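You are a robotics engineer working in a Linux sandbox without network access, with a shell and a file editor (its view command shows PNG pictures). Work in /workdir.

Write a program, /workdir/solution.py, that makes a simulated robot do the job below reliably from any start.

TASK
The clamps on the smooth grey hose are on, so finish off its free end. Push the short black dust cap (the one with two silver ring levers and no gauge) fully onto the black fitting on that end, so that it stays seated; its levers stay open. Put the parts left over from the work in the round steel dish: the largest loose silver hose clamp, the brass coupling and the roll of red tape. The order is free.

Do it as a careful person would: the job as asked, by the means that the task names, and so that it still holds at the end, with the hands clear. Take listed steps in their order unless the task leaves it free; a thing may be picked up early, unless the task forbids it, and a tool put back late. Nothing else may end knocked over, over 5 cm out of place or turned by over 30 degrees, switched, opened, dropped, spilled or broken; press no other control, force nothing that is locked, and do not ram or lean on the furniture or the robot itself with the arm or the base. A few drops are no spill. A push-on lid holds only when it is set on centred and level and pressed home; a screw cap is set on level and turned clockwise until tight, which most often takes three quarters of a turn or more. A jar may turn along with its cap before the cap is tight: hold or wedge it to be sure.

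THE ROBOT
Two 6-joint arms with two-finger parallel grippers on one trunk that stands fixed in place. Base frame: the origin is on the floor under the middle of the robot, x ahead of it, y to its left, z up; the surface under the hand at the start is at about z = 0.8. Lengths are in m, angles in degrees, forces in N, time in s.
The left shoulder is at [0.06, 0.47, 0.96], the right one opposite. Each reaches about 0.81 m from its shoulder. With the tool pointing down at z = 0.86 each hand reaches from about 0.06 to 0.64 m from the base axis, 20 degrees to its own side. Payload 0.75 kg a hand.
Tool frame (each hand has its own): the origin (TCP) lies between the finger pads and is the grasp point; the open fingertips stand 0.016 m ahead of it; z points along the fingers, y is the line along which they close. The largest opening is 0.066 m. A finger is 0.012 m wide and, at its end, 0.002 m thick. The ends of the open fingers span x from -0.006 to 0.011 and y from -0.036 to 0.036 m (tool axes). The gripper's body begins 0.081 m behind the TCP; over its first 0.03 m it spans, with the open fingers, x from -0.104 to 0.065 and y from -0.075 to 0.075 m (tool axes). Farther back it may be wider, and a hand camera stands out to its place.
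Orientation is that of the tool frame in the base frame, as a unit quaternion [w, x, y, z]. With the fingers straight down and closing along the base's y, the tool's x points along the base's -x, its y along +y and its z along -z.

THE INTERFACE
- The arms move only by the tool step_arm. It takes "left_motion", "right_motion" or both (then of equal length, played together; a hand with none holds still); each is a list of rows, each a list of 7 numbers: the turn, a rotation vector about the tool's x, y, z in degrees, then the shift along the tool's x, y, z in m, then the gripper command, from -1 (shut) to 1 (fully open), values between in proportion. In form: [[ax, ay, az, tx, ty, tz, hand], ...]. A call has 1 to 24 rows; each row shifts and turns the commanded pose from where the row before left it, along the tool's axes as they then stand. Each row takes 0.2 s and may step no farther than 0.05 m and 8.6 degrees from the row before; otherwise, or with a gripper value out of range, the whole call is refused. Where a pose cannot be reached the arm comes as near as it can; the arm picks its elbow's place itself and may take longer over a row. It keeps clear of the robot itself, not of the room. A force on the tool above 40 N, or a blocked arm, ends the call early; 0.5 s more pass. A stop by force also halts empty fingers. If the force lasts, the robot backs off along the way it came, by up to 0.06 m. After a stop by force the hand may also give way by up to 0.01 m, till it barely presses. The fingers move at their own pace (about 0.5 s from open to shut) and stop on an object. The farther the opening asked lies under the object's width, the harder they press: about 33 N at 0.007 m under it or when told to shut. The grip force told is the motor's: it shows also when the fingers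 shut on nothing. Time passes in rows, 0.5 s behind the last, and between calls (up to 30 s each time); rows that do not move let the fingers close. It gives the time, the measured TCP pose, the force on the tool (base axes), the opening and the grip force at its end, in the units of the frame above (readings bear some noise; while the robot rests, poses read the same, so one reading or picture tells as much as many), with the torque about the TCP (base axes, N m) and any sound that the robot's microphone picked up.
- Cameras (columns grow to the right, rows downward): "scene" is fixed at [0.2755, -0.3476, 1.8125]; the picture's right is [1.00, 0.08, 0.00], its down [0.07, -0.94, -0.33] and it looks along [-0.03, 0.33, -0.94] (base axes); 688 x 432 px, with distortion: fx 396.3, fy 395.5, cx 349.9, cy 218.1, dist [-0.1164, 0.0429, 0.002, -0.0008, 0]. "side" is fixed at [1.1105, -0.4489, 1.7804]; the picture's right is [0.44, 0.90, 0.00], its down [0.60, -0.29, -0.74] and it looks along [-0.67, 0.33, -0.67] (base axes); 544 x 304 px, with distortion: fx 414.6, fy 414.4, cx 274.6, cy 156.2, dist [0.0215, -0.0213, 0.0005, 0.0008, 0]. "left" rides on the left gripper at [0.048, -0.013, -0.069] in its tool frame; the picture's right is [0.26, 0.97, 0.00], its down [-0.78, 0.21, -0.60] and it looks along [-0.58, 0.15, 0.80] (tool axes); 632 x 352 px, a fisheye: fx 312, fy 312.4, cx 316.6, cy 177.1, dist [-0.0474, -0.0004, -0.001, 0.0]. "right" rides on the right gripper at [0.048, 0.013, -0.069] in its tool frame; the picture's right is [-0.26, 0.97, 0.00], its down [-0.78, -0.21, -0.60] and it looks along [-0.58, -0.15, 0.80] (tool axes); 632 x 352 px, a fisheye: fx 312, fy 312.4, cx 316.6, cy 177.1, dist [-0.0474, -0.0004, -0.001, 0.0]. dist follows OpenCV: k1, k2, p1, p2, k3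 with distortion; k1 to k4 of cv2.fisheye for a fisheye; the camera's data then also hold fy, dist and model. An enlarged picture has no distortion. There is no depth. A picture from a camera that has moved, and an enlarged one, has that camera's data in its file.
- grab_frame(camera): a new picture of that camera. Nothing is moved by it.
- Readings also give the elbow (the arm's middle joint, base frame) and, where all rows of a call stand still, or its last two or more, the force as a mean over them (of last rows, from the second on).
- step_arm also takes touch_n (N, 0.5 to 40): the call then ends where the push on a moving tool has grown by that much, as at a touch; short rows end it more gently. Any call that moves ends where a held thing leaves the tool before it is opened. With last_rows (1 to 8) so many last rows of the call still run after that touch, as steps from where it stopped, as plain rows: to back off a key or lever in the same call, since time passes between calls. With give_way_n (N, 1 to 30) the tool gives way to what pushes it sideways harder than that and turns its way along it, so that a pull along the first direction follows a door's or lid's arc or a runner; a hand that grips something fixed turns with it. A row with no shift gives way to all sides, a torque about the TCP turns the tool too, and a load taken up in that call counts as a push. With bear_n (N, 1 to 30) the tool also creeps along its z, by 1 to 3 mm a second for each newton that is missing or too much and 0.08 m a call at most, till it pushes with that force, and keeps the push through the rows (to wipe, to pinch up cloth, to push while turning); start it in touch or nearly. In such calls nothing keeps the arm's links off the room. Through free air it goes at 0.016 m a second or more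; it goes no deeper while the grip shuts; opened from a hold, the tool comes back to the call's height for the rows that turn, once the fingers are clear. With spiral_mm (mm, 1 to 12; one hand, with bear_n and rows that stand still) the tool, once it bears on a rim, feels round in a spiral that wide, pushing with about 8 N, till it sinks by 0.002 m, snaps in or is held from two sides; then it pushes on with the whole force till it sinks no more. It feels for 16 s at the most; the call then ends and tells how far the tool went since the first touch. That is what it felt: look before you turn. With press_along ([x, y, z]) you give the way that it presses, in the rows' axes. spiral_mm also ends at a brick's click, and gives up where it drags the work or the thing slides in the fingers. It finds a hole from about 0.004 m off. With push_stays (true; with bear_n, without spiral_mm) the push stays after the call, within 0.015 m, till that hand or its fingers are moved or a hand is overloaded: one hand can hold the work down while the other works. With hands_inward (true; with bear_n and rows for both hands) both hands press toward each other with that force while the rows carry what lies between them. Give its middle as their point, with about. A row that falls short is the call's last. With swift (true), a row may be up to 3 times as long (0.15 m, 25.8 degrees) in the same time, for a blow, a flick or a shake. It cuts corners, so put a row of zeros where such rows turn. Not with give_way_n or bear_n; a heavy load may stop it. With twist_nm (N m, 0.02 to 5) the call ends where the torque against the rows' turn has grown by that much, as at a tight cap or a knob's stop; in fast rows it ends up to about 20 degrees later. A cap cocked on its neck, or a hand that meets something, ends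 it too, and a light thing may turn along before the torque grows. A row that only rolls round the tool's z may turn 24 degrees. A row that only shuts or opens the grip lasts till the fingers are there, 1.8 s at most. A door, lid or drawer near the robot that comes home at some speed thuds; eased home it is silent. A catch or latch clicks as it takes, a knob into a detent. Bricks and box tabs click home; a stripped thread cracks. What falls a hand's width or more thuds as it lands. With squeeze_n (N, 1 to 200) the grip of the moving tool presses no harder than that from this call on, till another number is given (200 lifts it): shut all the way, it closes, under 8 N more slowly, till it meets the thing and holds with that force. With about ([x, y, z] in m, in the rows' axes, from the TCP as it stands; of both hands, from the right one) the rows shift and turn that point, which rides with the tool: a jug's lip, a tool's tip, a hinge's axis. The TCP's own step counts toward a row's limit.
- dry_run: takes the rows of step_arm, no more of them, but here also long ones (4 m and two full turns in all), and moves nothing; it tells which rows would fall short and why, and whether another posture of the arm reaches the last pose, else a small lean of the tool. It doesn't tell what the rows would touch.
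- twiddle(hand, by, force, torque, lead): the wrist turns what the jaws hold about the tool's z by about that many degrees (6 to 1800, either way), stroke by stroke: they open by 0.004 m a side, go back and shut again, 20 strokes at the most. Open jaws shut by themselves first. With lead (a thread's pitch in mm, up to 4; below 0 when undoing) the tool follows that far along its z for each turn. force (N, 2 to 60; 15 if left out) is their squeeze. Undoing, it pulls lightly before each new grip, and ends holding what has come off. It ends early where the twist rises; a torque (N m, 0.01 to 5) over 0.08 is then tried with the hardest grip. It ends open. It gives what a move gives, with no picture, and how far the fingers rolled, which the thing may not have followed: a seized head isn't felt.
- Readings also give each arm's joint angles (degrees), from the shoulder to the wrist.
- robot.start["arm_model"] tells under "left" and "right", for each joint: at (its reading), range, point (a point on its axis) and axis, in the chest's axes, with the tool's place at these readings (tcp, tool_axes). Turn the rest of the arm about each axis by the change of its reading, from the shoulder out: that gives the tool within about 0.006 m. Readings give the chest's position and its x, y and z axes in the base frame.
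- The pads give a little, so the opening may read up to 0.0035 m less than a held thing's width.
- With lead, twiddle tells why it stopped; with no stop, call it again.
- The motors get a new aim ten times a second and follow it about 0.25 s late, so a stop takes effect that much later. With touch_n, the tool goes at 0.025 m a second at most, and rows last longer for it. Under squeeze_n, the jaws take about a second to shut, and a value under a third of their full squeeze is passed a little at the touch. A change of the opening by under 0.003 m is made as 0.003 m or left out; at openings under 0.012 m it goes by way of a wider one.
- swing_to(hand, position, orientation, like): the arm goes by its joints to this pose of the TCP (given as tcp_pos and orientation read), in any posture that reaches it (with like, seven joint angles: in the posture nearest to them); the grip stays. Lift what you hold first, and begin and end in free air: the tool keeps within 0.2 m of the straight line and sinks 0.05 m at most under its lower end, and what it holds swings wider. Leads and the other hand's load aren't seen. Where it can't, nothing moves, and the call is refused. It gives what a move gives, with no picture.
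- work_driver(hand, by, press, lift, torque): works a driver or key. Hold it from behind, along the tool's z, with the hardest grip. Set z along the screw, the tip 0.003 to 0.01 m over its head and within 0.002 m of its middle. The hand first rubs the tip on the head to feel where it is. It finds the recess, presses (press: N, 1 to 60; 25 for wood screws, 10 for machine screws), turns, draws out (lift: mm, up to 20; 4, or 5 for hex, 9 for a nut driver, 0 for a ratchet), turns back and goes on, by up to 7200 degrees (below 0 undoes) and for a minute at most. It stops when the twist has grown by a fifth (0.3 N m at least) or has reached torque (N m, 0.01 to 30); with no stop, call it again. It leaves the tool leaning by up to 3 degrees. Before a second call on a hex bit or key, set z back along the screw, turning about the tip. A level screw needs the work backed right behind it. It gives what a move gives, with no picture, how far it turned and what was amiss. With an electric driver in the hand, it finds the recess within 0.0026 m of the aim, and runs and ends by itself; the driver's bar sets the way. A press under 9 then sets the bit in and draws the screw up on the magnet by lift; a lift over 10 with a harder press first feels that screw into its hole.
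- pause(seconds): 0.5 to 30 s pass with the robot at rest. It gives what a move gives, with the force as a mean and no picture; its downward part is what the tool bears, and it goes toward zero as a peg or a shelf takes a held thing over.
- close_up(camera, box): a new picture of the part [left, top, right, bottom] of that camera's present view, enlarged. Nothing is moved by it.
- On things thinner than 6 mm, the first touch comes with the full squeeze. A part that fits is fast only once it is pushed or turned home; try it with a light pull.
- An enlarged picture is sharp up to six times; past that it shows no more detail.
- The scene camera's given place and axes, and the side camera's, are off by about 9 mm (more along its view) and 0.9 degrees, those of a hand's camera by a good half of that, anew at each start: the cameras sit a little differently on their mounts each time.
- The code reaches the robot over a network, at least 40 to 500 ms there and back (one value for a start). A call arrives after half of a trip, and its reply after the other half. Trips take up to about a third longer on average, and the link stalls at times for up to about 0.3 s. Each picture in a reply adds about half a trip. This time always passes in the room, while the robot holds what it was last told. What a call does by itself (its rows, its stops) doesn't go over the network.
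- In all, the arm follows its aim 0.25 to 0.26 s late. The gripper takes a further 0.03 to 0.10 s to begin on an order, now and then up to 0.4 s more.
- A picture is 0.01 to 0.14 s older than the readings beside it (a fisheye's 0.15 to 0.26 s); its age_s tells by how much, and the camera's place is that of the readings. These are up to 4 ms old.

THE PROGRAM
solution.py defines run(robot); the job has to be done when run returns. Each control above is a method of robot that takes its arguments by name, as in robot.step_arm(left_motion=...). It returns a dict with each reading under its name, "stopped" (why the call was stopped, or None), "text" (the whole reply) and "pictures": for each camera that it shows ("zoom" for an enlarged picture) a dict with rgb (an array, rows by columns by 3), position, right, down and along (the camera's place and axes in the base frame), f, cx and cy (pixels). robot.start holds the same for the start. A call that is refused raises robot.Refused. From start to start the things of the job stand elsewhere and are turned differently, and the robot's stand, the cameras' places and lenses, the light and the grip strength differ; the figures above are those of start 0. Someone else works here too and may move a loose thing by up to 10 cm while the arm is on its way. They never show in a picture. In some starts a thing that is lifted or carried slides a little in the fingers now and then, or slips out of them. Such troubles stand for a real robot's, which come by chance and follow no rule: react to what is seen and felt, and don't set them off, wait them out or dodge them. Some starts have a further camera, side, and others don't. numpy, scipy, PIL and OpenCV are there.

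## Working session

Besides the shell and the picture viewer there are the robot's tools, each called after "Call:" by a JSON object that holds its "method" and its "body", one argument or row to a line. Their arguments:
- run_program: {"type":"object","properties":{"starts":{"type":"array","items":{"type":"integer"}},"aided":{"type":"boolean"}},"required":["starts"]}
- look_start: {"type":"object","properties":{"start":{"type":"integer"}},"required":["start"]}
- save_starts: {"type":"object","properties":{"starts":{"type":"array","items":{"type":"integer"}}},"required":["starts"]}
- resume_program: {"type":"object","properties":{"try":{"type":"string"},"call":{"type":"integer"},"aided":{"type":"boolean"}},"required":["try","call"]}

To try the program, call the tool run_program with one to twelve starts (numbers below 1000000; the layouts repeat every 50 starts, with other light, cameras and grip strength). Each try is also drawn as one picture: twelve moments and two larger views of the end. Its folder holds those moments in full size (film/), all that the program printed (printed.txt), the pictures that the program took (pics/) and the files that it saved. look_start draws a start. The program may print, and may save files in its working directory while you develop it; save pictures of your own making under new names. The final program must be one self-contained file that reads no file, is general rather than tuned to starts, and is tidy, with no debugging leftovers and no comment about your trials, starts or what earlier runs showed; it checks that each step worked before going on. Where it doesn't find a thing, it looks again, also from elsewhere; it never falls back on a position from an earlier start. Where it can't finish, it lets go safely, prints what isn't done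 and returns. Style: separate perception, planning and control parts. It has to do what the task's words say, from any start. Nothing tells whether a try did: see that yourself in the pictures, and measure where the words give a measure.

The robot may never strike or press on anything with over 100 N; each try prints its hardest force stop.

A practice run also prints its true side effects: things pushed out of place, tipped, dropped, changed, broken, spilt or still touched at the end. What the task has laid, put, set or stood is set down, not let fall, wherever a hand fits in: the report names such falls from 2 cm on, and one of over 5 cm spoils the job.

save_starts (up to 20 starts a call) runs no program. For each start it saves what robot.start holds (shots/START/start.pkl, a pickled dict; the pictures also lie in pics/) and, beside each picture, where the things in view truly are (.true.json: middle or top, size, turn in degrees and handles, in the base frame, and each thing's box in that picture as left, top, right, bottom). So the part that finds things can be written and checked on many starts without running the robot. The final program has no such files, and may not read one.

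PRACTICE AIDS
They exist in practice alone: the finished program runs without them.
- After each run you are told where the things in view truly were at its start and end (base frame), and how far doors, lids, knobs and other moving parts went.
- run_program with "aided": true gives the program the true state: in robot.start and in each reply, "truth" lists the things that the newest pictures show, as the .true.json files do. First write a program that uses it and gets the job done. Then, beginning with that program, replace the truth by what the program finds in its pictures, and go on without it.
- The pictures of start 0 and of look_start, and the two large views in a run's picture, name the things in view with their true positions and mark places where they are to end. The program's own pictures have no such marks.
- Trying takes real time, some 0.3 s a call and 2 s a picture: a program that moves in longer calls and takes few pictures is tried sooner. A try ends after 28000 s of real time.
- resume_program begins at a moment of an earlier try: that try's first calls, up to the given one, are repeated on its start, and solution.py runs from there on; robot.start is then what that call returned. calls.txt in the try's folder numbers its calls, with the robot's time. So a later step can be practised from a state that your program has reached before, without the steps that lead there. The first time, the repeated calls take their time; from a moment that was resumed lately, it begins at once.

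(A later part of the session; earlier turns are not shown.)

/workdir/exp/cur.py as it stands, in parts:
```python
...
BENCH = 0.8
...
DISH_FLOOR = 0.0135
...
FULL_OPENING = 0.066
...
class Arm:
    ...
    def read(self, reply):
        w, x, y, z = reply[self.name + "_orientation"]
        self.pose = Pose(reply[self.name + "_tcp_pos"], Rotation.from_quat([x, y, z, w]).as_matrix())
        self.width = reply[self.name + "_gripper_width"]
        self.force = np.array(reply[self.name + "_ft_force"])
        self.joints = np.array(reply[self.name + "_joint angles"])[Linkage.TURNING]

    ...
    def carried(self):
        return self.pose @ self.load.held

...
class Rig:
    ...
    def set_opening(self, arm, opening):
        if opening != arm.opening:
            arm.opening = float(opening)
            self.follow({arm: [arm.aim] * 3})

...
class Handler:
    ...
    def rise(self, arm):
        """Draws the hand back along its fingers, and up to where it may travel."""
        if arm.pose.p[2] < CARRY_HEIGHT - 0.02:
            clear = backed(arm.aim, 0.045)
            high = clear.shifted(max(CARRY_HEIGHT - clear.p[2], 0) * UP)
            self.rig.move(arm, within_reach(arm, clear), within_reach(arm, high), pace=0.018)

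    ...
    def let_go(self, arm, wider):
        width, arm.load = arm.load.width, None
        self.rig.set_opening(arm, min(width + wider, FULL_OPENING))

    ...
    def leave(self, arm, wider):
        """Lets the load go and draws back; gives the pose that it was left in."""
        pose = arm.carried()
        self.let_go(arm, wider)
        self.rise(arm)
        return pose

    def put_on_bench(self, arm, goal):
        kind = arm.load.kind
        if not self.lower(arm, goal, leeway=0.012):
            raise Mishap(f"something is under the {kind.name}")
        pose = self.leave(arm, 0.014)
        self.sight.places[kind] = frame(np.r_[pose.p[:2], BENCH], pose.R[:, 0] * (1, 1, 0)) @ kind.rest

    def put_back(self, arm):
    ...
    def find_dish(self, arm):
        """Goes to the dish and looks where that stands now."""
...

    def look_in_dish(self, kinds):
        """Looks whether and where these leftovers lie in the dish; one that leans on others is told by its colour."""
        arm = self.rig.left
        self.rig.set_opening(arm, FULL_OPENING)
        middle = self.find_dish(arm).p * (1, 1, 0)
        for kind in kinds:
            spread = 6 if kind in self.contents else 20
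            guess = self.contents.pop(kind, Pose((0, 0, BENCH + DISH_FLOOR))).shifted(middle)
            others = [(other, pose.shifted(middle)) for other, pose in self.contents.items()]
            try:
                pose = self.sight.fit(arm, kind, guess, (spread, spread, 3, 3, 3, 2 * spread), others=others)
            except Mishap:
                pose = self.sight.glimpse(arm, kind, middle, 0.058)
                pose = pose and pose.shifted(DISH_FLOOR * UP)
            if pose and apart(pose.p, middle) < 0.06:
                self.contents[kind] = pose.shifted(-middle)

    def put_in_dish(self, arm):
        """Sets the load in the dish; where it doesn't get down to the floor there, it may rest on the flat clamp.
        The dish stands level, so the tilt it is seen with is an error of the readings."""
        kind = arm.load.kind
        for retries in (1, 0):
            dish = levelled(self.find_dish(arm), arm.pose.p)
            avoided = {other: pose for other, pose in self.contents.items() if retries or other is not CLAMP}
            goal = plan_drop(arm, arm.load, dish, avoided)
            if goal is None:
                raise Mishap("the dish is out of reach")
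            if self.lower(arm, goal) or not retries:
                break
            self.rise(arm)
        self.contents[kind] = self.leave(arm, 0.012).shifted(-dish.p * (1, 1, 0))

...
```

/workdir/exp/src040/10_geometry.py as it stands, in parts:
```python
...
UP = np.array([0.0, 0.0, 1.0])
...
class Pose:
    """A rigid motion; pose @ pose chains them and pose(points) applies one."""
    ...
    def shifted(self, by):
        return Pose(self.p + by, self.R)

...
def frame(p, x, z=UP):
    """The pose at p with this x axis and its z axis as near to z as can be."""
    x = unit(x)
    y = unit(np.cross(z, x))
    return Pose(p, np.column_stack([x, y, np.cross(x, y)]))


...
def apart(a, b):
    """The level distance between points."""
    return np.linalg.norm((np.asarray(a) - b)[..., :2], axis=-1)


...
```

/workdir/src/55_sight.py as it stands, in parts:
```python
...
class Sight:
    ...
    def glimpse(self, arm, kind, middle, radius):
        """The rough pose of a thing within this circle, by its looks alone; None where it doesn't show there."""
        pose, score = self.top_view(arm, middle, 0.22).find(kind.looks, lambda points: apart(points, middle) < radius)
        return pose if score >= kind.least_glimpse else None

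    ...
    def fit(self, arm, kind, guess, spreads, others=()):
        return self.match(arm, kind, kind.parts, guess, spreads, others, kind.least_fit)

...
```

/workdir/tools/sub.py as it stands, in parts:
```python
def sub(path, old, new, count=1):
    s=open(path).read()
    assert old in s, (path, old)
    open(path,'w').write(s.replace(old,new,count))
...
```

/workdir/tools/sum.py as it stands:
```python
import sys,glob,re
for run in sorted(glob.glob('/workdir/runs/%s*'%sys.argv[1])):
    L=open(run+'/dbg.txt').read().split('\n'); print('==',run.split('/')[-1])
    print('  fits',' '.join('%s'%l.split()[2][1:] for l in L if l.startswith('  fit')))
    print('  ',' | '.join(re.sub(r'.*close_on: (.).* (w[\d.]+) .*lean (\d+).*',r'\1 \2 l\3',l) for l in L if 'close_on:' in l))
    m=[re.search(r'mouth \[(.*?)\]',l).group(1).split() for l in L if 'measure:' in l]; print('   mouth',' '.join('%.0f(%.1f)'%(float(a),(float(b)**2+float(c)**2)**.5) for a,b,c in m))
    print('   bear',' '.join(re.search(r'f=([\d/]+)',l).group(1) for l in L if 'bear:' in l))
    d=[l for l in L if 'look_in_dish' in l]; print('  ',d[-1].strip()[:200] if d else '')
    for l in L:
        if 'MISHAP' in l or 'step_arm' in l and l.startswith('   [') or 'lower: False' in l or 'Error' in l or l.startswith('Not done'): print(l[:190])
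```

```bash
cd /workdir && python3 tools/sum.py 046 | grep -v '^  fits'; grep -n -i "clamp" runs/046_start84/dbg.txt | cut -c1-170 | head -70
```

```text
== 046_start1184
   R w51.4 l15 | L w51.1 l4 | L w43.0 l28 | R w13.6 l8 | L w13.6 l3 | R w36.0 l15 | R w22.0 l10
   mouth 42(13.0) 27(1.3) 21(0.7) 16(1.6) 10(0.7) 6(0.8) 3(1.3) 2(0.7) -1(0.1) -4(1.6) -13(1.3) -15(1.9) -18(1.4)
   bear 8/8 14/14 19/16 23/19 26/18 0/0
   [275] look_in_dish: coupling(0.031 -0.001 0.817 y-107 p-1) clamp(-0.022 -0.029 0.822 y19 p-2) tape(-0.016 0.026 0.814 y19 p-2)
   [250] step_arm stopped in row 4 (right hand): the force on the tool passed its limit at 40 N (the reading []
   [252] step_arm  ['heard: snap']
== 046_start134
   R w51.2 l15 | L w51.2 l4 | L w43.2 l27 | R w13.5 l8 | L w13.9 l3 | R w36.0 l15 | R w25.7 l11
   mouth 39(14.4) 28(5.9) 22(8.5) 14(1.1) 9(1.7) 7(1.1) 3(0.4) 0(1.3) -6(0.6) -12(0.5) -15(1.0) -16(1.1)
   bear 8/8 14/13 15/16 0/0
   [273] look_in_dish: coupling(0.033 -0.005 0.808 y-106 p2) clamp(-0.023 -0.024 0.822 y3 p-1) tape(-0.014 0.028 0.813 y3 p-1)
   [250] step_arm  ['heard: snap']
== 046_start2207
   L w28.3 l3 | L w43.0 l25 | R w13.6 l1 | L w13.6 l2 | R w36.0 l16 | R w26.6 l11
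   mouth 41(3.2) 28(2.2) 21(0.2) 15(1.8) 10(0.4) 6(0.4) 3(0.6) -1(0.6) -6(0.7) -11(0.3) -16(0.9) -22(0.8)
   bear 8/8 14/14 19/19 0/0
   [239] look_in_dish: coupling(0.033 0.003 0.809 y-114 p0) clamp(-0.018 -0.031 0.820 y7 p-2) tape(-0.013 0.024 0.814 y9 p-2)
   [216] step_arm  ['heard: snap']
== 046_start3319
   L w51.1 l1 | L w42.6 l16 | L w13.3 l16 | R w36.0 l15 | R w26.9 l10
   mouth 42(9.9) 28(8.6) 21(6.4) 15(2.3) 9(0.4) 6(0.4) 4(0.2) -1(0.1) -6(1.0) -11(1.1) -16(1.0) -18(1.1)
   bear 8/8 14/14 16/19 0/0
   [209] look_in_dish: coupling(0.029 -0.003 0.813 y67 p-0) clamp(-0.018 -0.034 0.820 y86 p-1) tape(-0.011 0.027 0.814 y22 p0)
   [186] step_arm  ['heard: snap']
== 046_start4426
   L w51.2 l2 | L w41.9 l1 | L w13.4 l1 | R w36.2 l16 | R w22.7 l13
   mouth 41(4.4) 28(1.6) 21(1.5) 14(4.6) 10(0.8) 5(0.7) 2(1.3) 2(2.1) 2(2.7) 2(1.2) -1(1.4) -4(1.0) -11(1.3) -16(1.1) -18(1.2)
   bear 8/8 14/14 19/19 0/0
   [206] look_in_dish: coupling(0.034 -0.010 0.812 y68 p-0) clamp(-0.025 -0.028 0.817 y19 p-1) tape(-0.011 0.026 0.813 y37 p1)
   [183] step_arm  ['heard: snap']
== 046_start84
   R w51.2 l15 | L w51.2 l4 | L w43.2 l35 | R w13.6 l15 | L w13.6 l4 | R w36.0 l15 | R w25.2 l11
   mouth 42(11.5) 26(0.8) 21(1.1) 14(1.1) 10(0.4) 7(0.3) 4(0.8) -4(0.5) -5(0.7) -11(0.5) -17(0.7) -18(0.8) 42(4.4) 25(2.4) 21(1.0) 15(1.6) 11(1.7) 5(1.7) 2(0.9) -1(0.8) -2(0.3) -11(0.4) -15(1.4) -14(2.6)
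   bear 8/8 14/14 19/19 23/20 26/23 29/23 32/22 32/22 32/22 33/23 0/0 8/8 14/14 19/19 0/0
   [360] look_in_dish: coupling(0.030 -0.003 0.813 y-109 p1) clamp(-0.022 -0.031 0.822 y-129 p4) tape(-0.015 0.024 0.813 y14 p-1)
   MISHAP in stow the wide clamp is not seen in the dish
   [279] step_arm stopped in row 3 (right hand): the force on the tool passed its limit at 40 N (the reading []
   [290] step_arm stopped in row 3 (right hand): the force on the tool passed its limit at 40 N (the reading []
   [334] step_arm  ['heard: snap']
11:[2] look_round [coupling dish fitting] [coupling clamp tape cap]
12:     [6] search: {dish: 0.98, fitting: 0.92, cap: 0.92, coupling: 0.96, clamp: 0.83, tape: 0.98} dish(0.427 0.205 0.800 y0 p0) fitting(0.505 -0.298 0.821 y136 p5) cap(
15:     [8] spot: {coupling: 1.0, cap: 0.91, clamp: 0.68, tape: 0.31}(0.338 -0.048 0.800 y110 p0)
23:     [32] spot: {coupling: 0.99, cap: 0.81, clamp: 0.87}(0.355 0.034 0.800 y140 p0)
35:[56] stow clamp
36:[56] inspect L clamp
37:     [58] spot: {clamp: 0.86, cap: 0.43}(0.466 0.003 0.800 y45 p0)
45:     [84] put_in_dish: coupling(0.028 -0.002 0.819 y-109 p-1) clamp(-0.022 -0.033 0.822 y17 p16)
50:   MISHAP in stow the wide clamp is not seen in the dish
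51:While dealing with the wide clamp: the wide clamp is not seen in the dish.
52:[90] look_round [clamp] [clamp tape cap]
53:     [94] search: {clamp: 0.36, cap: 0.92, tape: 0.99} dish(0.420 0.180 0.801 y-0 p-1) fitting(0.505 -0.298 0.821 y136 p5) cap(0.394 -0.056 0.818 y180 p0) tape(0.358 -
54:     [97] search: {clamp: 0.37} dish(0.420 0.180 0.801 y-0 p-1) fitting(0.505 -0.298 0.821 y136 p5) cap(0.394 -0.056 0.818 y180 p0) tape(0.358 -0.222 0.800 y0 p0)
55:     [99] search: {clamp: 0.39} dish(0.420 0.180 0.801 y-0 p-1) fitting(0.505 -0.298 0.821 y136 p5) cap(0.394 -0.056 0.818 y180 p0) tape(0.358 -0.222 0.800 y0 p0)
56:     [102] search: {clamp: 0.34} dish(0.420 0.180 0.801 y-0 p-1) fitting(0.505 -0.298 0.821 y136 p5) cap(0.394 -0.056 0.818 y180 p0) tape(0.358 -0.222 0.800 y0 p0)
57:     [106] search: {clamp: 0.33} dish(0.420 0.180 0.801 y-0 p-1) fitting(0.505 -0.298 0.821 y136 p5) cap(0.394 -0.056 0.818 y180 p0) tape(0.358 -0.222 0.800 y0 p0)
58:     [109] search: {clamp: 0.5} dish(0.420 0.180 0.801 y-0 p-1) fitting(0.505 -0.298 0.821 y136 p5) cap(0.394 -0.056 0.818 y180 p0) tape(0.358 -0.222 0.800 y0 p0)
59:[110] stow clamp
63:     [114] look_in_dish: coupling(0.028 -0.002 0.819 y-109 p-1) clamp(-0.022 -0.030 0.822 y-110 p5)
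82:     [163] put_in_dish: coupling(0.028 -0.002 0.819 y-109 p-1) clamp(-0.022 -0.030 0.822 y-110 p5) tape(-0.016 0.023 0.814 y10 p0)
85:     [167] look_in_dish: coupling(0.028 -0.002 0.819 y-109 p-1) clamp(-0.022 -0.030 0.822 y-110 p5) tape(-0.015 0.024 0.814 y9 p-1)
207:     [360] look_in_dish: coupling(0.030 -0.003 0.813 y-109 p1) clamp(-0.022 -0.031 0.822 y-129 p4) tape(-0.015 0.024 0.813 y14 p-1)
```

```bash
cd /workdir && sed -n 35,64p runs/046_start84/dbg.txt | cut -c1-230
```

```text
[56] stow clamp
[56] inspect L clamp
     [58] spot: {clamp: 0.86, cap: 0.43}(0.466 0.003 0.800 y45 p0)
  fit20  score 0.59 moved [10.5  2.7 12.7] [-1.7  3.9 -0.4] at [0.472 0.012 0.813] yaw 44.5 pitch -3.9
  fit21  score 0.59 moved [ 3.5  0.5 -1. ] [ 0.3 -0.3  3.1] at [0.474 0.015 0.811] yaw 47.7 pitch -3.6
  fit22  score 0.58 moved [ 0.3  0.7 -1.5] [ 0.1 -0.  -1. ] at [0.474 0.015 0.81 ] yaw 46.6 pitch -3.6
     [72] close_on: L p[0.476 0.022 0.83 ] off[ 0. -0. -2.] w43.2 q[ 38.  49.  65.  38.  52. -75.] s0.542 lean 35 twist -55 err [ 0.9 -0.  -0.5] fz1
  fit23  score 0.60 moved [-0.2  0.7  0.1] [-0.1 -0.1 -0. ] at [0.419 0.18  0.801] yaw -0.1 pitch -1.3
     [82] lower: True(0.401 0.153 0.843 y60 p-10)[-1.7  0.9  0.5]
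     [83] let_go: L p[0.4   0.152 0.843] off[-0.  2. -6.] w55.2 q[ 39.  30.  91.  12.  59. -88.] s0.466
     [84] put_in_dish: coupling(0.028 -0.002 0.819 y-109 p-1) clamp(-0.022 -0.033 0.822 y17 p16)
  fit24  score 0.63 moved [ 0.8 -0.2 -0.1] [ 0.1  0.  -0. ] at [0.42  0.18  0.801] yaw -0.1 pitch -1.3
  fit25  score 0.22 moved [ 3.1  3.3 -2. ] [-3.2  0.7 10.2] at [0.4   0.151 0.822] yaw 28.1 pitch 17.5
  fit26  score 0.23 moved [ 0.6  8.  -1.7] [ 5.1 12.1 31.4] at [0.396 0.155 0.823] yaw 51.9 pitch 11.3
     [90] look_in_dish: coupling(0.028 -0.002 0.819 y-109 p-1)
   MISHAP in stow the wide clamp is not seen in the dish
While dealing with the wide clamp: the wide clamp is not seen in the dish.
[90] look_round [clamp] [clamp tape cap]
     [94] search: {clamp: 0.36, cap: 0.92, tape: 0.99} dish(0.420 0.180 0.801 y-0 p-1) fitting(0.505 -0.298 0.821 y136 p5) cap(0.394 -0.056 0.818 y180 p0) tape(0.358 -0.222 0.800 y0 p0)
     [97] search: {clamp: 0.37} dish(0.420 0.180 0.801 y-0 p-1) fitting(0.505 -0.298 0.821 y136 p5) cap(0.394 -0.056 0.818 y180 p0) tape(0.358 -0.222 0.800 y0 p0)
     [99] search: {clamp: 0.39} dish(0.420 0.180 0.801 y-0 p-1) fitting(0.505 -0.298 0.821 y136 p5) cap(0.394 -0.056 0.818 y180 p0) tape(0.358 -0.222 0.800 y0 p0)
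     [102] search: {clamp: 0.34} dish(0.420 0.180 0.801 y-0 p-1) fitting(0.505 -0.298 0.821 y136 p5) cap(0.394 -0.056 0.818 y180 p0) tape(0.358 -0.222 0.800 y0 p0)
     [106] search: {clamp: 0.33} dish(0.420 0.180 0.801 y-0 p-1) fitting(0.505 -0.298 0.821 y136 p5) cap(0.394 -0.056 0.818 y180 p0) tape(0.358 -0.222 0.800 y0 p0)
     [109] search: {clamp: 0.5} dish(0.420 0.180 0.801 y-0 p-1) fitting(0.505 -0.298 0.821 y136 p5) cap(0.394 -0.056 0.818 y180 p0) tape(0.358 -0.222 0.800 y0 p0)
[110] stow clamp
  fit27  score 0.68 moved [ 0.2 -3.  -0.7] [-0.2 -0.2 -0. ] at [0.42  0.177 0.8  ] yaw -0.0 pitch -1.1
  fit28  score 0.32 moved [-22.8 -29.1   1.2] [-5.5  1.2 18.5] at [0.397 0.148 0.815] yaw 18.4 pitch -2.1
  fit29  score 0.38 moved [-21.9 -30.    8. ] [  -3.9   -5.2 -110.1] at [0.398 0.147 0.822] yaw -110.3 pitch 5.3
     [114] look_in_dish: coupling(0.028 -0.002 0.819 y-109 p-1) clamp(-0.022 -0.030 0.822 y-110 p5)
[114] stow tape
```

```bash
cd /workdir && cat src/46_plan.py
```

```text
# ---------------------------------------------------------------------------
# Planning: holds, and places to set things down
# ---------------------------------------------------------------------------

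REACH = 0.572  # from shoulder to wrist, with something to spare
RELAY_COST = 5
DISH_FLOOR = 0.0135
CAP_WIDTHS = mm(31, 41)
SLOTS = {COUPLING: mm(36, 6, 0), CLAMP: mm(-3, -35, 0), TAPE: mm(-20, 20, 0)}  # from the dish's middle


def wrist(hand):
    return hand((0, 0, -0.2))


def stretch(arm, hand):
    return float(np.linalg.norm(wrist(hand) - arm.shoulder))


def lean(hand):
    return angle_between(hand.R[:, 2], -UP)


def homeward(arm, point):
    """The bearing from a point to the arm's shoulder."""
    return bearing(arm.shoulder - point) % 360


def twist(arm, hand):
    """How far the camera's side is turned away from the shoulder."""
    return wrap(bearing(turn_onto(hand.R[:, 2], -UP) @ hand.R[:, 0]) - homeward(arm, wrist(hand)))


def effort(arm, hand):
    """How awkward a pose is for the arm; infinite beyond its reach."""
    far, turned = stretch(arm, hand), abs(twist(arm, hand))
    return np.inf if far > REACH or turned > 135 else turned / 60 + max(far - 0.55, 0) / 0.015


def within_reach(arm, hand):
    """The pose, drawn toward the shoulder as far as the arm needs it."""
    return hand.shifted(heading(homeward(arm, wrist(hand))) * max(stretch(arm, hand) - REACH - 0.01, 0) * 1.05)


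def backed(hand, distance):
    return hand @ Pose((0, 0, -distance))


def swing(arm, start, goal, share):
    """A pose between two others, turning the way round that the wrist can go."""
    sides = [homeward(arm, wrist(hand)) + twist(arm, hand) for hand in (start, goal)]
    upright = hand_pose(start.p + share * (goal.p - start.p), sides[0] + share * (sides[1] - sides[0]))
    return upright.turned(turn_onto(-UP, start.R[:, 2] + share * (goal.R[:, 2] - start.R[:, 2])))


def parked(arm):
    return hand_pose((0.29, 0.5 * arm.side, 1.03), 180)


def lookout(arm, point, back=0.05, height=0.14):
    """A pose from which the hand's camera sees a place on the bench."""
    side = homeward(arm, point)
    p = np.r_[point[:2], BENCH + height] + back * heading(side)
    poses = [hand_pose(p, side, pitch) for pitch in range(0, 25, 4)]
    return within_reach(arm, next((hand for hand in poses if stretch(arm, hand) < REACH), poses[-1]))


def hand_points(opening):
    """The hand's outermost points, in the tool frame."""
    half = opening / 2 / MM
    fingers = [(x, half + 2 + 0.42 * (17 - z), z) for z in (17, 8, -2, -12, -22, -32, -42)
               for x in (-3.2 - 0.34 * (17 - z), 1.8, 6.8 + 0.2 * (17 - z))]
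    body = [(64, 30, -56), (64, 0, -56), (28, 75, -81), (-28, 75, -81), (-111, 30, -96)]
    return np.array([(x, s * y, z) for x, y, z in fingers + body for s in (1, -1)]) * MM


def footprints(places):
    """The upright cylinders (x, y, radius, top) that cover things at their poses."""
    return np.concatenate([np.zeros((0, 4))] + [kind.cylinders(pose) for kind, pose in places.items()])


def clearance(points, cylinders):
    """How far a set of points keeps from upright cylinders; sets may be stacked."""
    if not len(cylinders):
        return np.ones(points.shape[:-2])
    beside = apart(points[..., None, :2], cylinders[:, :2]) - cylinders[:, 2]
    return np.maximum(beside, points[..., 2:] - cylinders[:, 3]).min((-1, -2))


def footprint_gap(own, cylinders):
    """How far a footprint keeps from upright cylinders; footprints may be stacked."""
    if not len(cylinders):
        return np.ones(own.shape[:-2])
    return (apart(own[..., None, :2], cylinders[:, :2]) - own[..., 2:3] - cylinders[:, 2]).min((-1, -2))


@dataclass
class Hold:
    """A hand's pose in a thing's frame, the opening to come with, the widths it should read, and its drawback."""

    hand: Pose
    opening: float
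    widths: tuple
    drawback: float = 0.0


def bench_holds(places, opening, widths, gap, most_pitch=32, rolls=(0,), drawback=0.0):
    """Holds at these (point, camera side), with the finger tips a gap above the bench; in mm."""
    tips = np.array([(x, y, 17) for x in (-3.2, 6.8) for y in (-opening / 2, opening / 2)]) * MM
    holds = []
    for (point, side), pitch, roll in product(places, range(-most_pitch, most_pitch + 1, 8), rolls):
        hand = hand_pose(mm(*point), side, pitch, roll)
        hand = hand @ Pose((-1.8 * MM, 0, (gap * MM - hand(tips)[:, 2].min()) / hand.R[2, 2]))
        holds.append(Hold(hand, opening * MM, mm(*widths), drawback))
    return holds


def cap_holds(leans):
    """Holds on the closed end, behind the levers, at these (camera side, pitch)."""
    return [Hold(Pose(R=turn((1, 0, 0), roll)) @ hand_pose(mm(-33, 0, 6 + abs(roll) / 8), side, pitch),
                 0.056, CAP_WIDTHS) for side, pitch in leans for roll in (0, 8, -8)]


HOLDS = {
    TAPE: bench_holds([(24 * heading(side + s * 90) + 12 * UP, side) for side in range(0, 360, 20) for s in (1, -1)],
                      34, (9, 23), 4, most_pitch=24),
    COUPLING: bench_holds([((0, 0, 13.5), side) for side in (90, 270)], 66, (47, 55), 4.5)
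    + bench_holds(product([(-18, 0, 13.5), (18, 0, 13.5)], (0, 180)), 47, (24, 34), 3.5,
                  rolls=(0, 10, -10), drawback=2),
    CLAMP: bench_holds([((0, 0, 6), side + offset) for side in (0, 180) for offset in range(-20, 41, 10)],
                       58, (32, 48), 1.5)
    + bench_holds([((4.3, 0, 6), side) for side in (90, 270)], 64, (43, 53), 1.5, drawback=3.5),
    CAP: cap_holds(product((0, 180), range(-24, 25, 8))),
}
HANDOVER_HOLDS = cap_holds([(0, 18), (0, 25)])


def hold_cost(arm, hold, pose, obstacles):
    """How poor a hold is, by the arm's effort, the hand's lean and the room round it; infinite where it won't do."""
    hand = pose @ hold.hand
    cost = hold.drawback + effort(arm, hand) + lean(hand) / 10
    room = clearance(hand(hand_points(hold.opening)), obstacles) if np.isfinite(cost) else 1.0
    return cost + max(0.012 - room, 0) / 0.0015 if room > -0.003 else np.inf


def plan_holds(arm, holds, pose, obstacles):
    """Those of the holds that this arm can take on a thing at this pose, the best first."""
    costs = [hold_cost(arm, hold, pose, obstacles) for hold in holds]
    return [holds[i] for i in np.argsort(costs) if np.isfinite(costs[i])]


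def plan_worker(taker, helper, kind, pose, wanted, obstacles):
    """The arm that goes for a thing first: the one that is to have it, unless the other gets at it far better."""
    own, helped = (min(hold_cost(arm, hold, pose, obstacles) for hold in holds)
                   for arm, holds in ((taker, wanted), (helper, HOLDS[kind])))
    return helper if helped + RELAY_COST < own else taker


def resting(kind, held, tilt):
    """The hand that sets a held thing on the level at the origin, with the thing tilted by this rotation."""
    pose = Pose(R=tilt) @ kind.rest
    dip = max(r * MM * np.hypot(*tilt[2, :2]) - tilt[2, :2] @ mm(x, y) for x, y, r, _ in kind.footprint)
    return (pose @ held.inv()).shifted(dip * UP)


def plan_drop(arm, load, dish, contents):
    """The hand pose that sets a leftover on the dish's floor near its slot, clear of the wall and the contents."""
    level = load.held.inv()
    tilt = turn(np.cross(level.R[:, 2], -UP), max(lean(level) - 10, 0))
    present = footprints(contents)
    reserved = footprints({**contents, TAPE: Pose(SLOTS[TAPE])} if TAPE not in (load.kind, *contents) else contents)
    spots = np.array([(x, y, 0) for x, y in product(np.arange(-42, 43, 2), repeat=2) if np.hypot(x, y) < 43]) * MM
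    best, least = None, np.inf
    for yaw in range(0, 360, 10):
        hand = Pose((0, 0, BENCH + DISH_FLOOR), turn(UP, yaw)) @ resting(load.kind, load.held, tilt)
        own = load.kind.cylinders(hand @ load.held) + np.c_[spots, spots[:, 2]][:, None]
        points = hand(hand_points(load.width + 0.012)) + spots[:, None]
        height = points[..., 2] - BENCH
        wall = np.maximum(0.059 + 0.34 * height - apart(points, np.zeros(3)), height - 0.044).min(1)
        rim = (0.063 - apart(own[..., :2], np.zeros(2)) - own[..., 2]).min(1)
        wants = ((wall, 12, 3.0), (rim, 7, 2.0), (clearance(points, present), 8, 1.5),
                 (footprint_gap(own, reserved), 10, 1.0), (footprint_gap(own, present), 6, 1.5))
        costs = sum(weight * np.maximum(wanted - room / MM, 0) ** 2 / wanted for room, wanted, weight in wants)
        costs += apart(spots + (hand @ load.held).p, SLOTS[load.kind]) / 0.004
        goal = hand.shifted(dish.p - BENCH * UP + spots[costs.argmin()])
        if costs.min() + effort(arm, goal) < least:
            best, least = goal, costs.min() + effort(arm, goal)
    return best


def free_spots(bench, obstacles):
    """Places clear of the obstacles on the stretch of bench that these footprints span, and how good they are."""
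    rims = np.concatenate([ball(np.array([x, y, 0]), radius) for x, y, radius, _ in bench])
    hull = cv2.convexHull(np.float32(rims[:, :2]))
    grid = product(*(np.arange(low, high, 0.012) for low, high in zip(rims.min(0), rims.max(0)[:2])))
    spots = np.array([(x, y, BENCH) for x, y in grid])
    inside = np.array([cv2.pointPolygonTest(hull, (x, y), True) for x, y, _ in spots])
    room = clearance(spots[:, None], obstacles)
    free = (inside > 0.015) & (room > 0.035)
    return spots[free], (np.minimum(room, 0.06) + 2 * np.minimum(inside, 0.035))[free]


def plan_relay(giver, taker, kind, pose, wanted, bench, obstacles):
    """The giver's hold on a thing, and the pose to set it down in so that the taker can get a wanted hold."""
    spots, merit = free_spots(bench, obstacles)
    merit -= np.maximum(np.maximum(apart(spots, giver.shoulder), apart(spots, taker.shoulder)), 0.55)
    holds = plan_holds(giver, HOLDS[kind], pose, obstacles)
    for spot in spots[np.argsort(-merit)[:80]]:
        places = [Pose(spot, turn(UP, homeward(giver, spot) - homeward(giver, pose.p) + bearing(pose.R[:, 0]) + yaw))
                  @ kind.rest for yaw in (0, 30, -30, 60, -60, 90, -90)]
        places = [there for there in places if footprint_gap(kind.cylinders(there), obstacles) > 0.012]
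        options = [(hold_cost(giver, hold, there, obstacles) + 4 * rank / len(holds), hold, there)
                   for there in places for rank, hold in enumerate(holds)]
        for cost, hold, there in sorted(options, key=lambda option: option[0])[:5]:
            beyond = there.shifted(-0.015 * heading(homeward(taker, spot)))
            if cost < 10 and plan_holds(taker, wanted, beyond, obstacles):
                return hold, there
    return None


# ---------------------------------------------------------------------------
# Planning: the cap and the hose
# ---------------------------------------------------------------------------

SEAT_DEPTH = 0.023
MEETING = frame((0.38, -0.10, 0.94), heading(-62) - 0.15 * UP)
HOSE_HOLD = Hold(hand_pose(mm(-44, 0, 10), 180, -10, -12), 0.055, mm(19, 29))
DRAW_WAY, LONGEST_DRAW = heading(92), 0.175


def end_on(cap):
    """The hold from behind on the cap's closed end, one finger above it and one below."""
    axis = cap.R[:, 0]
    return frame(cap(mm(-31, 0, 0)), np.cross(UP, axis), axis)


def facing(plug, gap, up=UP):
    """The cap's pose with its mouth this far before the plug's tip."""
    return frame(plug((gap, 0, 0)), -plug.R[:, 0], up)


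def laying_flat(arm, goal):
    """Poses by which the hand comes from pointing down to pointing outward, within the arm's own plane."""
    out = heading(bearing(goal.p - arm.shoulder))
    upright = hand_pose(arm.shoulder + 0.40 * out + 0.04 * UP, bearing(out) + 90)
    return upright, Pose(arm.shoulder + 0.53 * out + 0.02 * UP, turn(np.cross(out, UP), 82) @ upright.R)


def side_bend(arm, hand):
    """How far a hand that points outward is turned clockwise from its arm's plane."""
    return wrap(homeward(arm, wrist(hand)) - bearing(-hand.R[:, 2]))


def plan_draw(pusher, holder, hand, plug):
    """Hand poses that lift the hose's end and bend it round, as little as lets the pushing arm seat the cap.
    That arm's wrist is to stay bent, as it can't be steered where it is straight. Where the holding arm has far
    to reach, its hand leans toward the shoulder."""
    side = bearing(plug.R[:, 0]) + 180
    for length in np.arange(0.085, 0.156, 0.005):
        way = length * DRAW_WAY
        far = stretch(holder, hand_pose(hand.p + way + 0.04 * UP, side - 24, 17))
        roll = np.interp(far, (0.535, 0.575), (0, 11))
        stages = ((0.05, 0.035, 3, -12), (0.52, 0.04, 15, roll / 2 - 5), (1, 0.04, 28, roll), (1, 0.04, 17, roll))
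        for yaw in range(18, 36):
            path = [hand_pose(hand.p + share * way + lift * UP, side - share * yaw, *leans)
                    for share, lift, *leans in stages]
            seated = end_on(facing(path[-1] @ hand_pose(HOSE_HOLD.hand.p, 180, -6).inv(), -SEAT_DEPTH))
            if side_bend(pusher, seated) > 15:
                break
        if stretch(pusher, seated) < REACH:
            break
    return path


def plan_nearer(pusher, seated, drawn):
    """How much farther the hose's end has to be drawn where this pose lies well beyond the pushing arm's reach."""
    lack = stretch(pusher, seated) - REACH
    return min(1.25 * lack, 0.045, LONGEST_DRAW - drawn) if lack > 0.016 else 0.0


def plan_lift(plug):
    """How much higher a drooping plug has to be for the pushing hand to keep clear of the bench."""
    return float(np.clip(BENCH + 0.145 - wrist(end_on(facing(plug, -SEAT_DEPTH)))[2], 0, 0.03))
```

```bash
cd /workdir && grep -n "^def frame" -A8 src/10_geometry.py && python3 - <<'EOF'
exec(open('tools/sub.py').read())
old = open(H).read()
a = old.index("    def look_in_dish(self, kinds):")
b = old.index("    def put_in_dish(self, arm):")
sub(H, old[a:b], '''    def find_in_dish(self, arm, kind, middle):
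        """Looks for a leftover where it was left, then all over the dish's floor, then leaning on the others."""
        guesses = [(self.contents.pop(kind), 6)] if kind in self.contents else []
        others = [(other, pose.shifted(middle)) for other, pose in self.contents.items()]
        for guess, spread in guesses + [(Pose((0, 0, BENCH + DISH_FLOOR)), 20)]:
            with suppress(Mishap):
                return self.sight.fit(arm, kind, guess.shifted(middle), (spread, spread, 3, 3, 3, 2 * spread), others)
        pose = self.sight.glimpse(arm, kind, middle, 0.058)
        return pose and pose.shifted(DISH_FLOOR * UP)

    def look_in_dish(self, kinds):
        """Looks whether and where these leftovers lie in the dish."""
        arm = self.rig.left
        self.rig.set_opening(arm, FULL_OPENING)
        middle = self.find_dish(arm).p * (1, 1, 0)
        for kind in kinds:
            pose = self.find_in_dish(arm, kind, middle)
            if pose and apart(pose.p, middle) < 0.06:
                self.contents[kind] = pose.shifted(-middle)

''')
sub(H, '''        """Lets the load go and draws back; gives the pose that it was left in."""
        pose = arm.carried()
        self.let_go(arm, wider)
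        self.rise(arm)
        return pose
''', '''        """Lets the load go and draws back; gives the level pose that it settles in."""
        pose = arm.carried()
        self.let_go(arm, wider)
        self.rise(arm)
        return frame(pose.p, pose.R[:, 0] * (1, 1, 0))
''')
sub(H, '''        self.sight.places[kind] = frame(np.r_[pose.p[:2], BENCH], pose.R[:, 0] * (1, 1, 0)) @ kind.rest
''', '''        self.sight.places[kind] = Pose(np.r_[pose.p[:2], BENCH], pose.R) @ kind.rest
''')
EOF
awk 'length>120' src/*.py; cat tools/wrap.py | head -130
```

```text
105:def frame(p, x, z=UP):
106-    """The pose at p with this x axis and its z axis as near to z as can be."""
107-    x = unit(x)
108-    y = unit(np.cross(z, x))
109-    return Pose(p, np.column_stack([x, y, np.cross(x, y)]))
110-
111-
112-def hand_pose(p, camera_side, pitch=0.0, roll=0.0):
113-    """Fingers down, the camera's side on that bearing; pitch leans the hand to that side, roll about it."""


import pickle as _pickle
import builtins as _b
_dbg = []
def print(*a, **k):
    _dbg.append(' '.join(str(x) for x in a))
    if _dbg[-1].startswith(('While', 'Not done')): _b.print(_dbg[-1][:160])

class _Rec:
    def __init__(s, robot):
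        s._r = robot; s.start = robot.start; s.Refused = robot.Refused; s.n = 0; s.old = []
        if _REPLAY:
            s.old = _load(*_REPLAY); s.start = s.old[0][2]
        s.log = [('start', {}, _slim(s.start))]
    def __getattr__(s, name):
        def f(**k):
            if len(s.log) < len(s.old):
                n0, k0, r = s.old[len(s.log)]
                assert n0 == name and (name != 'step_arm' or all(np.allclose(k0[m], k[m], atol=1e-6) for m in k if 'motion' in m)), ('replay differs', len(s.log), n0, name)
            else:
                r = getattr(s._r, name)(**k)
            s.log.append((name, k, _slim(r)))
            if r.get('stopped') or 'out of reach' in r['text'] or 'sound' in r['text'] or 'heard' in r['text']:
                print('   [%d] %s' % (len(s.log) - 1, name), (r.get('stopped') or '')[:90], [l[:150] for l in r['text'].split('\n') if not l.startswith(('left_', 'right_', 'chest', 'clock', 'left joints', 'right joints', 'stop'))])
            return r
        return f
def _slim(r):
    r = dict(r)
    r['pictures'] = {c: {k: v for k, v in p.items() if k != 'rgb'} for c, p in r.get('pictures', {}).items()}
    return r
_run = run
def run(robot):
    np.set_printoptions(precision=4, suppress=True, linewidth=170)
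    rec = _Rec(robot)
    try:
        _run(rec)
    except Exception:
        import traceback; _dbg.append(traceback.format_exc()); _b.print(traceback.format_exc()[-600:])
    finally:
        open('dbg.txt', 'w').write('\n'.join(_dbg) + '\n')
        _pickle.dump(rec.log, open('log.pkl', 'wb'))
_shots = [0]
def note(view, items, guess=None, pose=None, score=0, tag=''):
    im = (255 * (view.rgb[..., ::-1] / 255.) ** 0.6).astype(np.uint8).copy()
    for j, (parts, where, others) in enumerate(items):
        o = Outline(parts, where, view, others)
        for p in view.project(where(o.points))[::2]:
            cv2.circle(im, (int(round(p[0])), int(round(p[1]))), 1, [(0, 255, 0), (255, 100, 255), (255, 255, 0)][j % 3], -1)
    _shots[0] += 1
    cv2.putText(im, '%d %s %.2f' % (_shots[0], tag, score), (4, 22), 0, 0.7, (0, 255, 255), 2)
    cv2.imwrite('fit%03d.jpg' % _shots[0], im)
    if guess is not None:
        d = (guess.inv() @ pose).vector()
        print('  fit%d %s score %.2f moved' % (_shots[0], tag, score), np.round(d[:3] * 1000, 1), np.round(np.degrees(d[3:]), 1), 'at', np.round(pose.p, 3), 'yaw %.1f pitch %.1f' % (bearing(pose.R[:, 0]), np.degrees(np.arcsin(pose.R[2, 0]))))

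def _load(run, count):
    import glob, os
    run = glob.glob('/workdir/runs/%s*' % run)[0]
    L = _pickle.load(open(run + '/log.pkl', 'rb'))
    fs = sorted(f for f in glob.glob(run + '/pics/*.png') if not os.path.basename(f).startswith('000_'))
    calls = [r for n, k, r in L[1:] if r['pictures']]
    rgb = lambda f: cv2.imread(f)[..., ::-1].copy()
    for c, p in L[0][2]['pictures'].items(): p['rgb'] = rgb(run + '/pics/000_%s.png' % c)
    keep = {id(r) for n, k, r in L[:count + 1]}
    for f, r in zip(fs[len(fs) - len(calls):], calls):
        if id(r) in keep:
            for p in r['pictures'].values(): p['rgb'] = rgb(f)
    return L[:count + 1]


def _f(x):
    if isinstance(x, Pose): return '(%s y%.0f p%.0f)' % (' '.join('%.3f' % v for v in x.p), bearing(x.R[:, 0]), np.degrees(np.arcsin(np.clip(x.R[2, 0], -1, 1))))
    if isinstance(x, Arm): return x.name[0].upper()
    if isinstance(x, Kind): return x.name.split()[-1]
    if isinstance(x, (list, tuple)): return '[' + ' '.join(_f(v) for v in x) + ']'
    if isinstance(x, float): return '%.3f' % x
    if isinstance(x, np.ndarray): return str(np.round(x * 1000, 1))
    return str(x)[:12] if isinstance(x, (int, str, bool, np.bool_)) or x is None else type(x).__name__
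def _st(a): return '%s p%s off%s w%.1f q%s s%.3f' % (a.name[0].upper(), np.round(a.pose.p, 3), np.round((a.aim.p - a.pose.p) * 1000), a.width * 1000, np.round(a.joints), stretch(a, a.pose))
def _hook(cls, name, after=None, before=True):
    old = getattr(cls, name)
    def new(self, *a, **k):
        rig = getattr(self, 'rig', self); n = len(rig.robot.log) - 1
        if before: print('[%d] %s %s' % (n, name, ' '.join(_f(x) for x in a)))
        try: r = old(self, *a, **k)
        except Mishap as e:
            if not getattr(e, 'told', 0): e.told = 1; print('   MISHAP in', name, str(e)[:150])
            raise
        if after: print('     [%d] %s: %s' % (len(rig.robot.log) - 1, name, after(self, r, *a, **k)))
        return r
    setattr(cls, name, new)
def _watch(cls):
    old = cls.solve
    def solve(self, *a, **k):
        pose, score = old(self, *a, **k)
        note(self.view if cls is BrassFitter else self.image.view, [(self.parts, pose, self.others)], self.guess, pose, score); return pose, score
    cls.solve = solve
_watch(EdgeFitter); _watch(BrassFitter)
_find = TopView.find
_scores = []
def _find2(self, pattern, allowed):
    pose, score = _find(self, pattern, allowed); _scores.append('%s %.2f' % ([k.name.split()[-1] for k in KINDS if k.looks is pattern][0], score)); return pose, score
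TopView.find = _find2
def _sc():
    best = {}
    for s in _scores: n, v = s.split(); best[n] = max(best.get(n, -9), float(v))
    _scores.clear(); return str(best).replace("'", '')
if 'Sight' in globals():
    _hook(Sight, 'search', lambda s, r, *a: _sc() + ' ' + ' '.join(_f(k) + _f(p) for k, p in s.places.items()), False)
    _hook(Sight, 'spot', lambda s, r, arm, kind: _sc() + _f(s.places[kind]), False)
    for _n in ('look_round', 'inspect', 'stow', 'put_back'): _hook(Handler, _n)
    _hook(Handler, 'close_on', lambda s, r, arm, kind, hold: _st(arm) + ' lean %.0f twist %.0f err %s' % (lean(arm.pose), twist(arm, arm.pose), _f((arm.load.held @ hold.hand).p)) + ' fz%.0f' % arm.force[2], False)
    _hook(Handler, 'put_in_dish', lambda s, r, arm: ' '.join(_f(k) + _f(p) for k, p in s.contents.items()), False)
    _hook(Handler, 'let_go', lambda s, r, arm, w: _st(arm), False)
    _hook(Handler, 'lower', lambda s, r, arm, goal, **k: str(r) + _f(goal) + _f(arm.pose.p - goal.p), False)
    _hook(Handler, 'look_in_dish', lambda s, r, kinds: ' '.join(_f(k) + _f(p) for k, p in s.contents.items()), False)
    for _n in ('hand_over', 'insert', 'rock', 'part_hands', 'lay_hose_back', 'put_cap_down'): _hook(Capper, _n)
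    _hook(Capper, 'draw_hose', lambda s, r: _st(s.right) + _f(s.right.carried()) + ' held' + _f(s.right.load.held.p))
    _hook(Capper, 'measure', lambda s, r, *a, **k: 'mouth %s axis %s %s' % (_f(r[2]), np.round(np.degrees((r[0].inv() @ r[1]).R[1:, 0]), 1), _st(s.left)), False)
    _hook(Capper, 'bear', lambda s, r, f, g=0: 'g%s ' % np.round(g, 1) + 'f=%d/%d L%s R%s %s' % (*f.values(), *(np.round([l for l in s.rig.robot.log if 'clock' in l[2]][-1][2][h + '_ft_force']) for h in ('left', 'right')), _st(s.right)), False)
_pn = plan_nearer
def plan_nearer(pusher, seated, drawn):
    r = _pn(pusher, seated, drawn)
    print('   NEARER stretch %.3f bend %.0f drawn %.3f -> %.3f' % (stretch(pusher, seated), side_bend(pusher, seated), drawn, r)); return r
```

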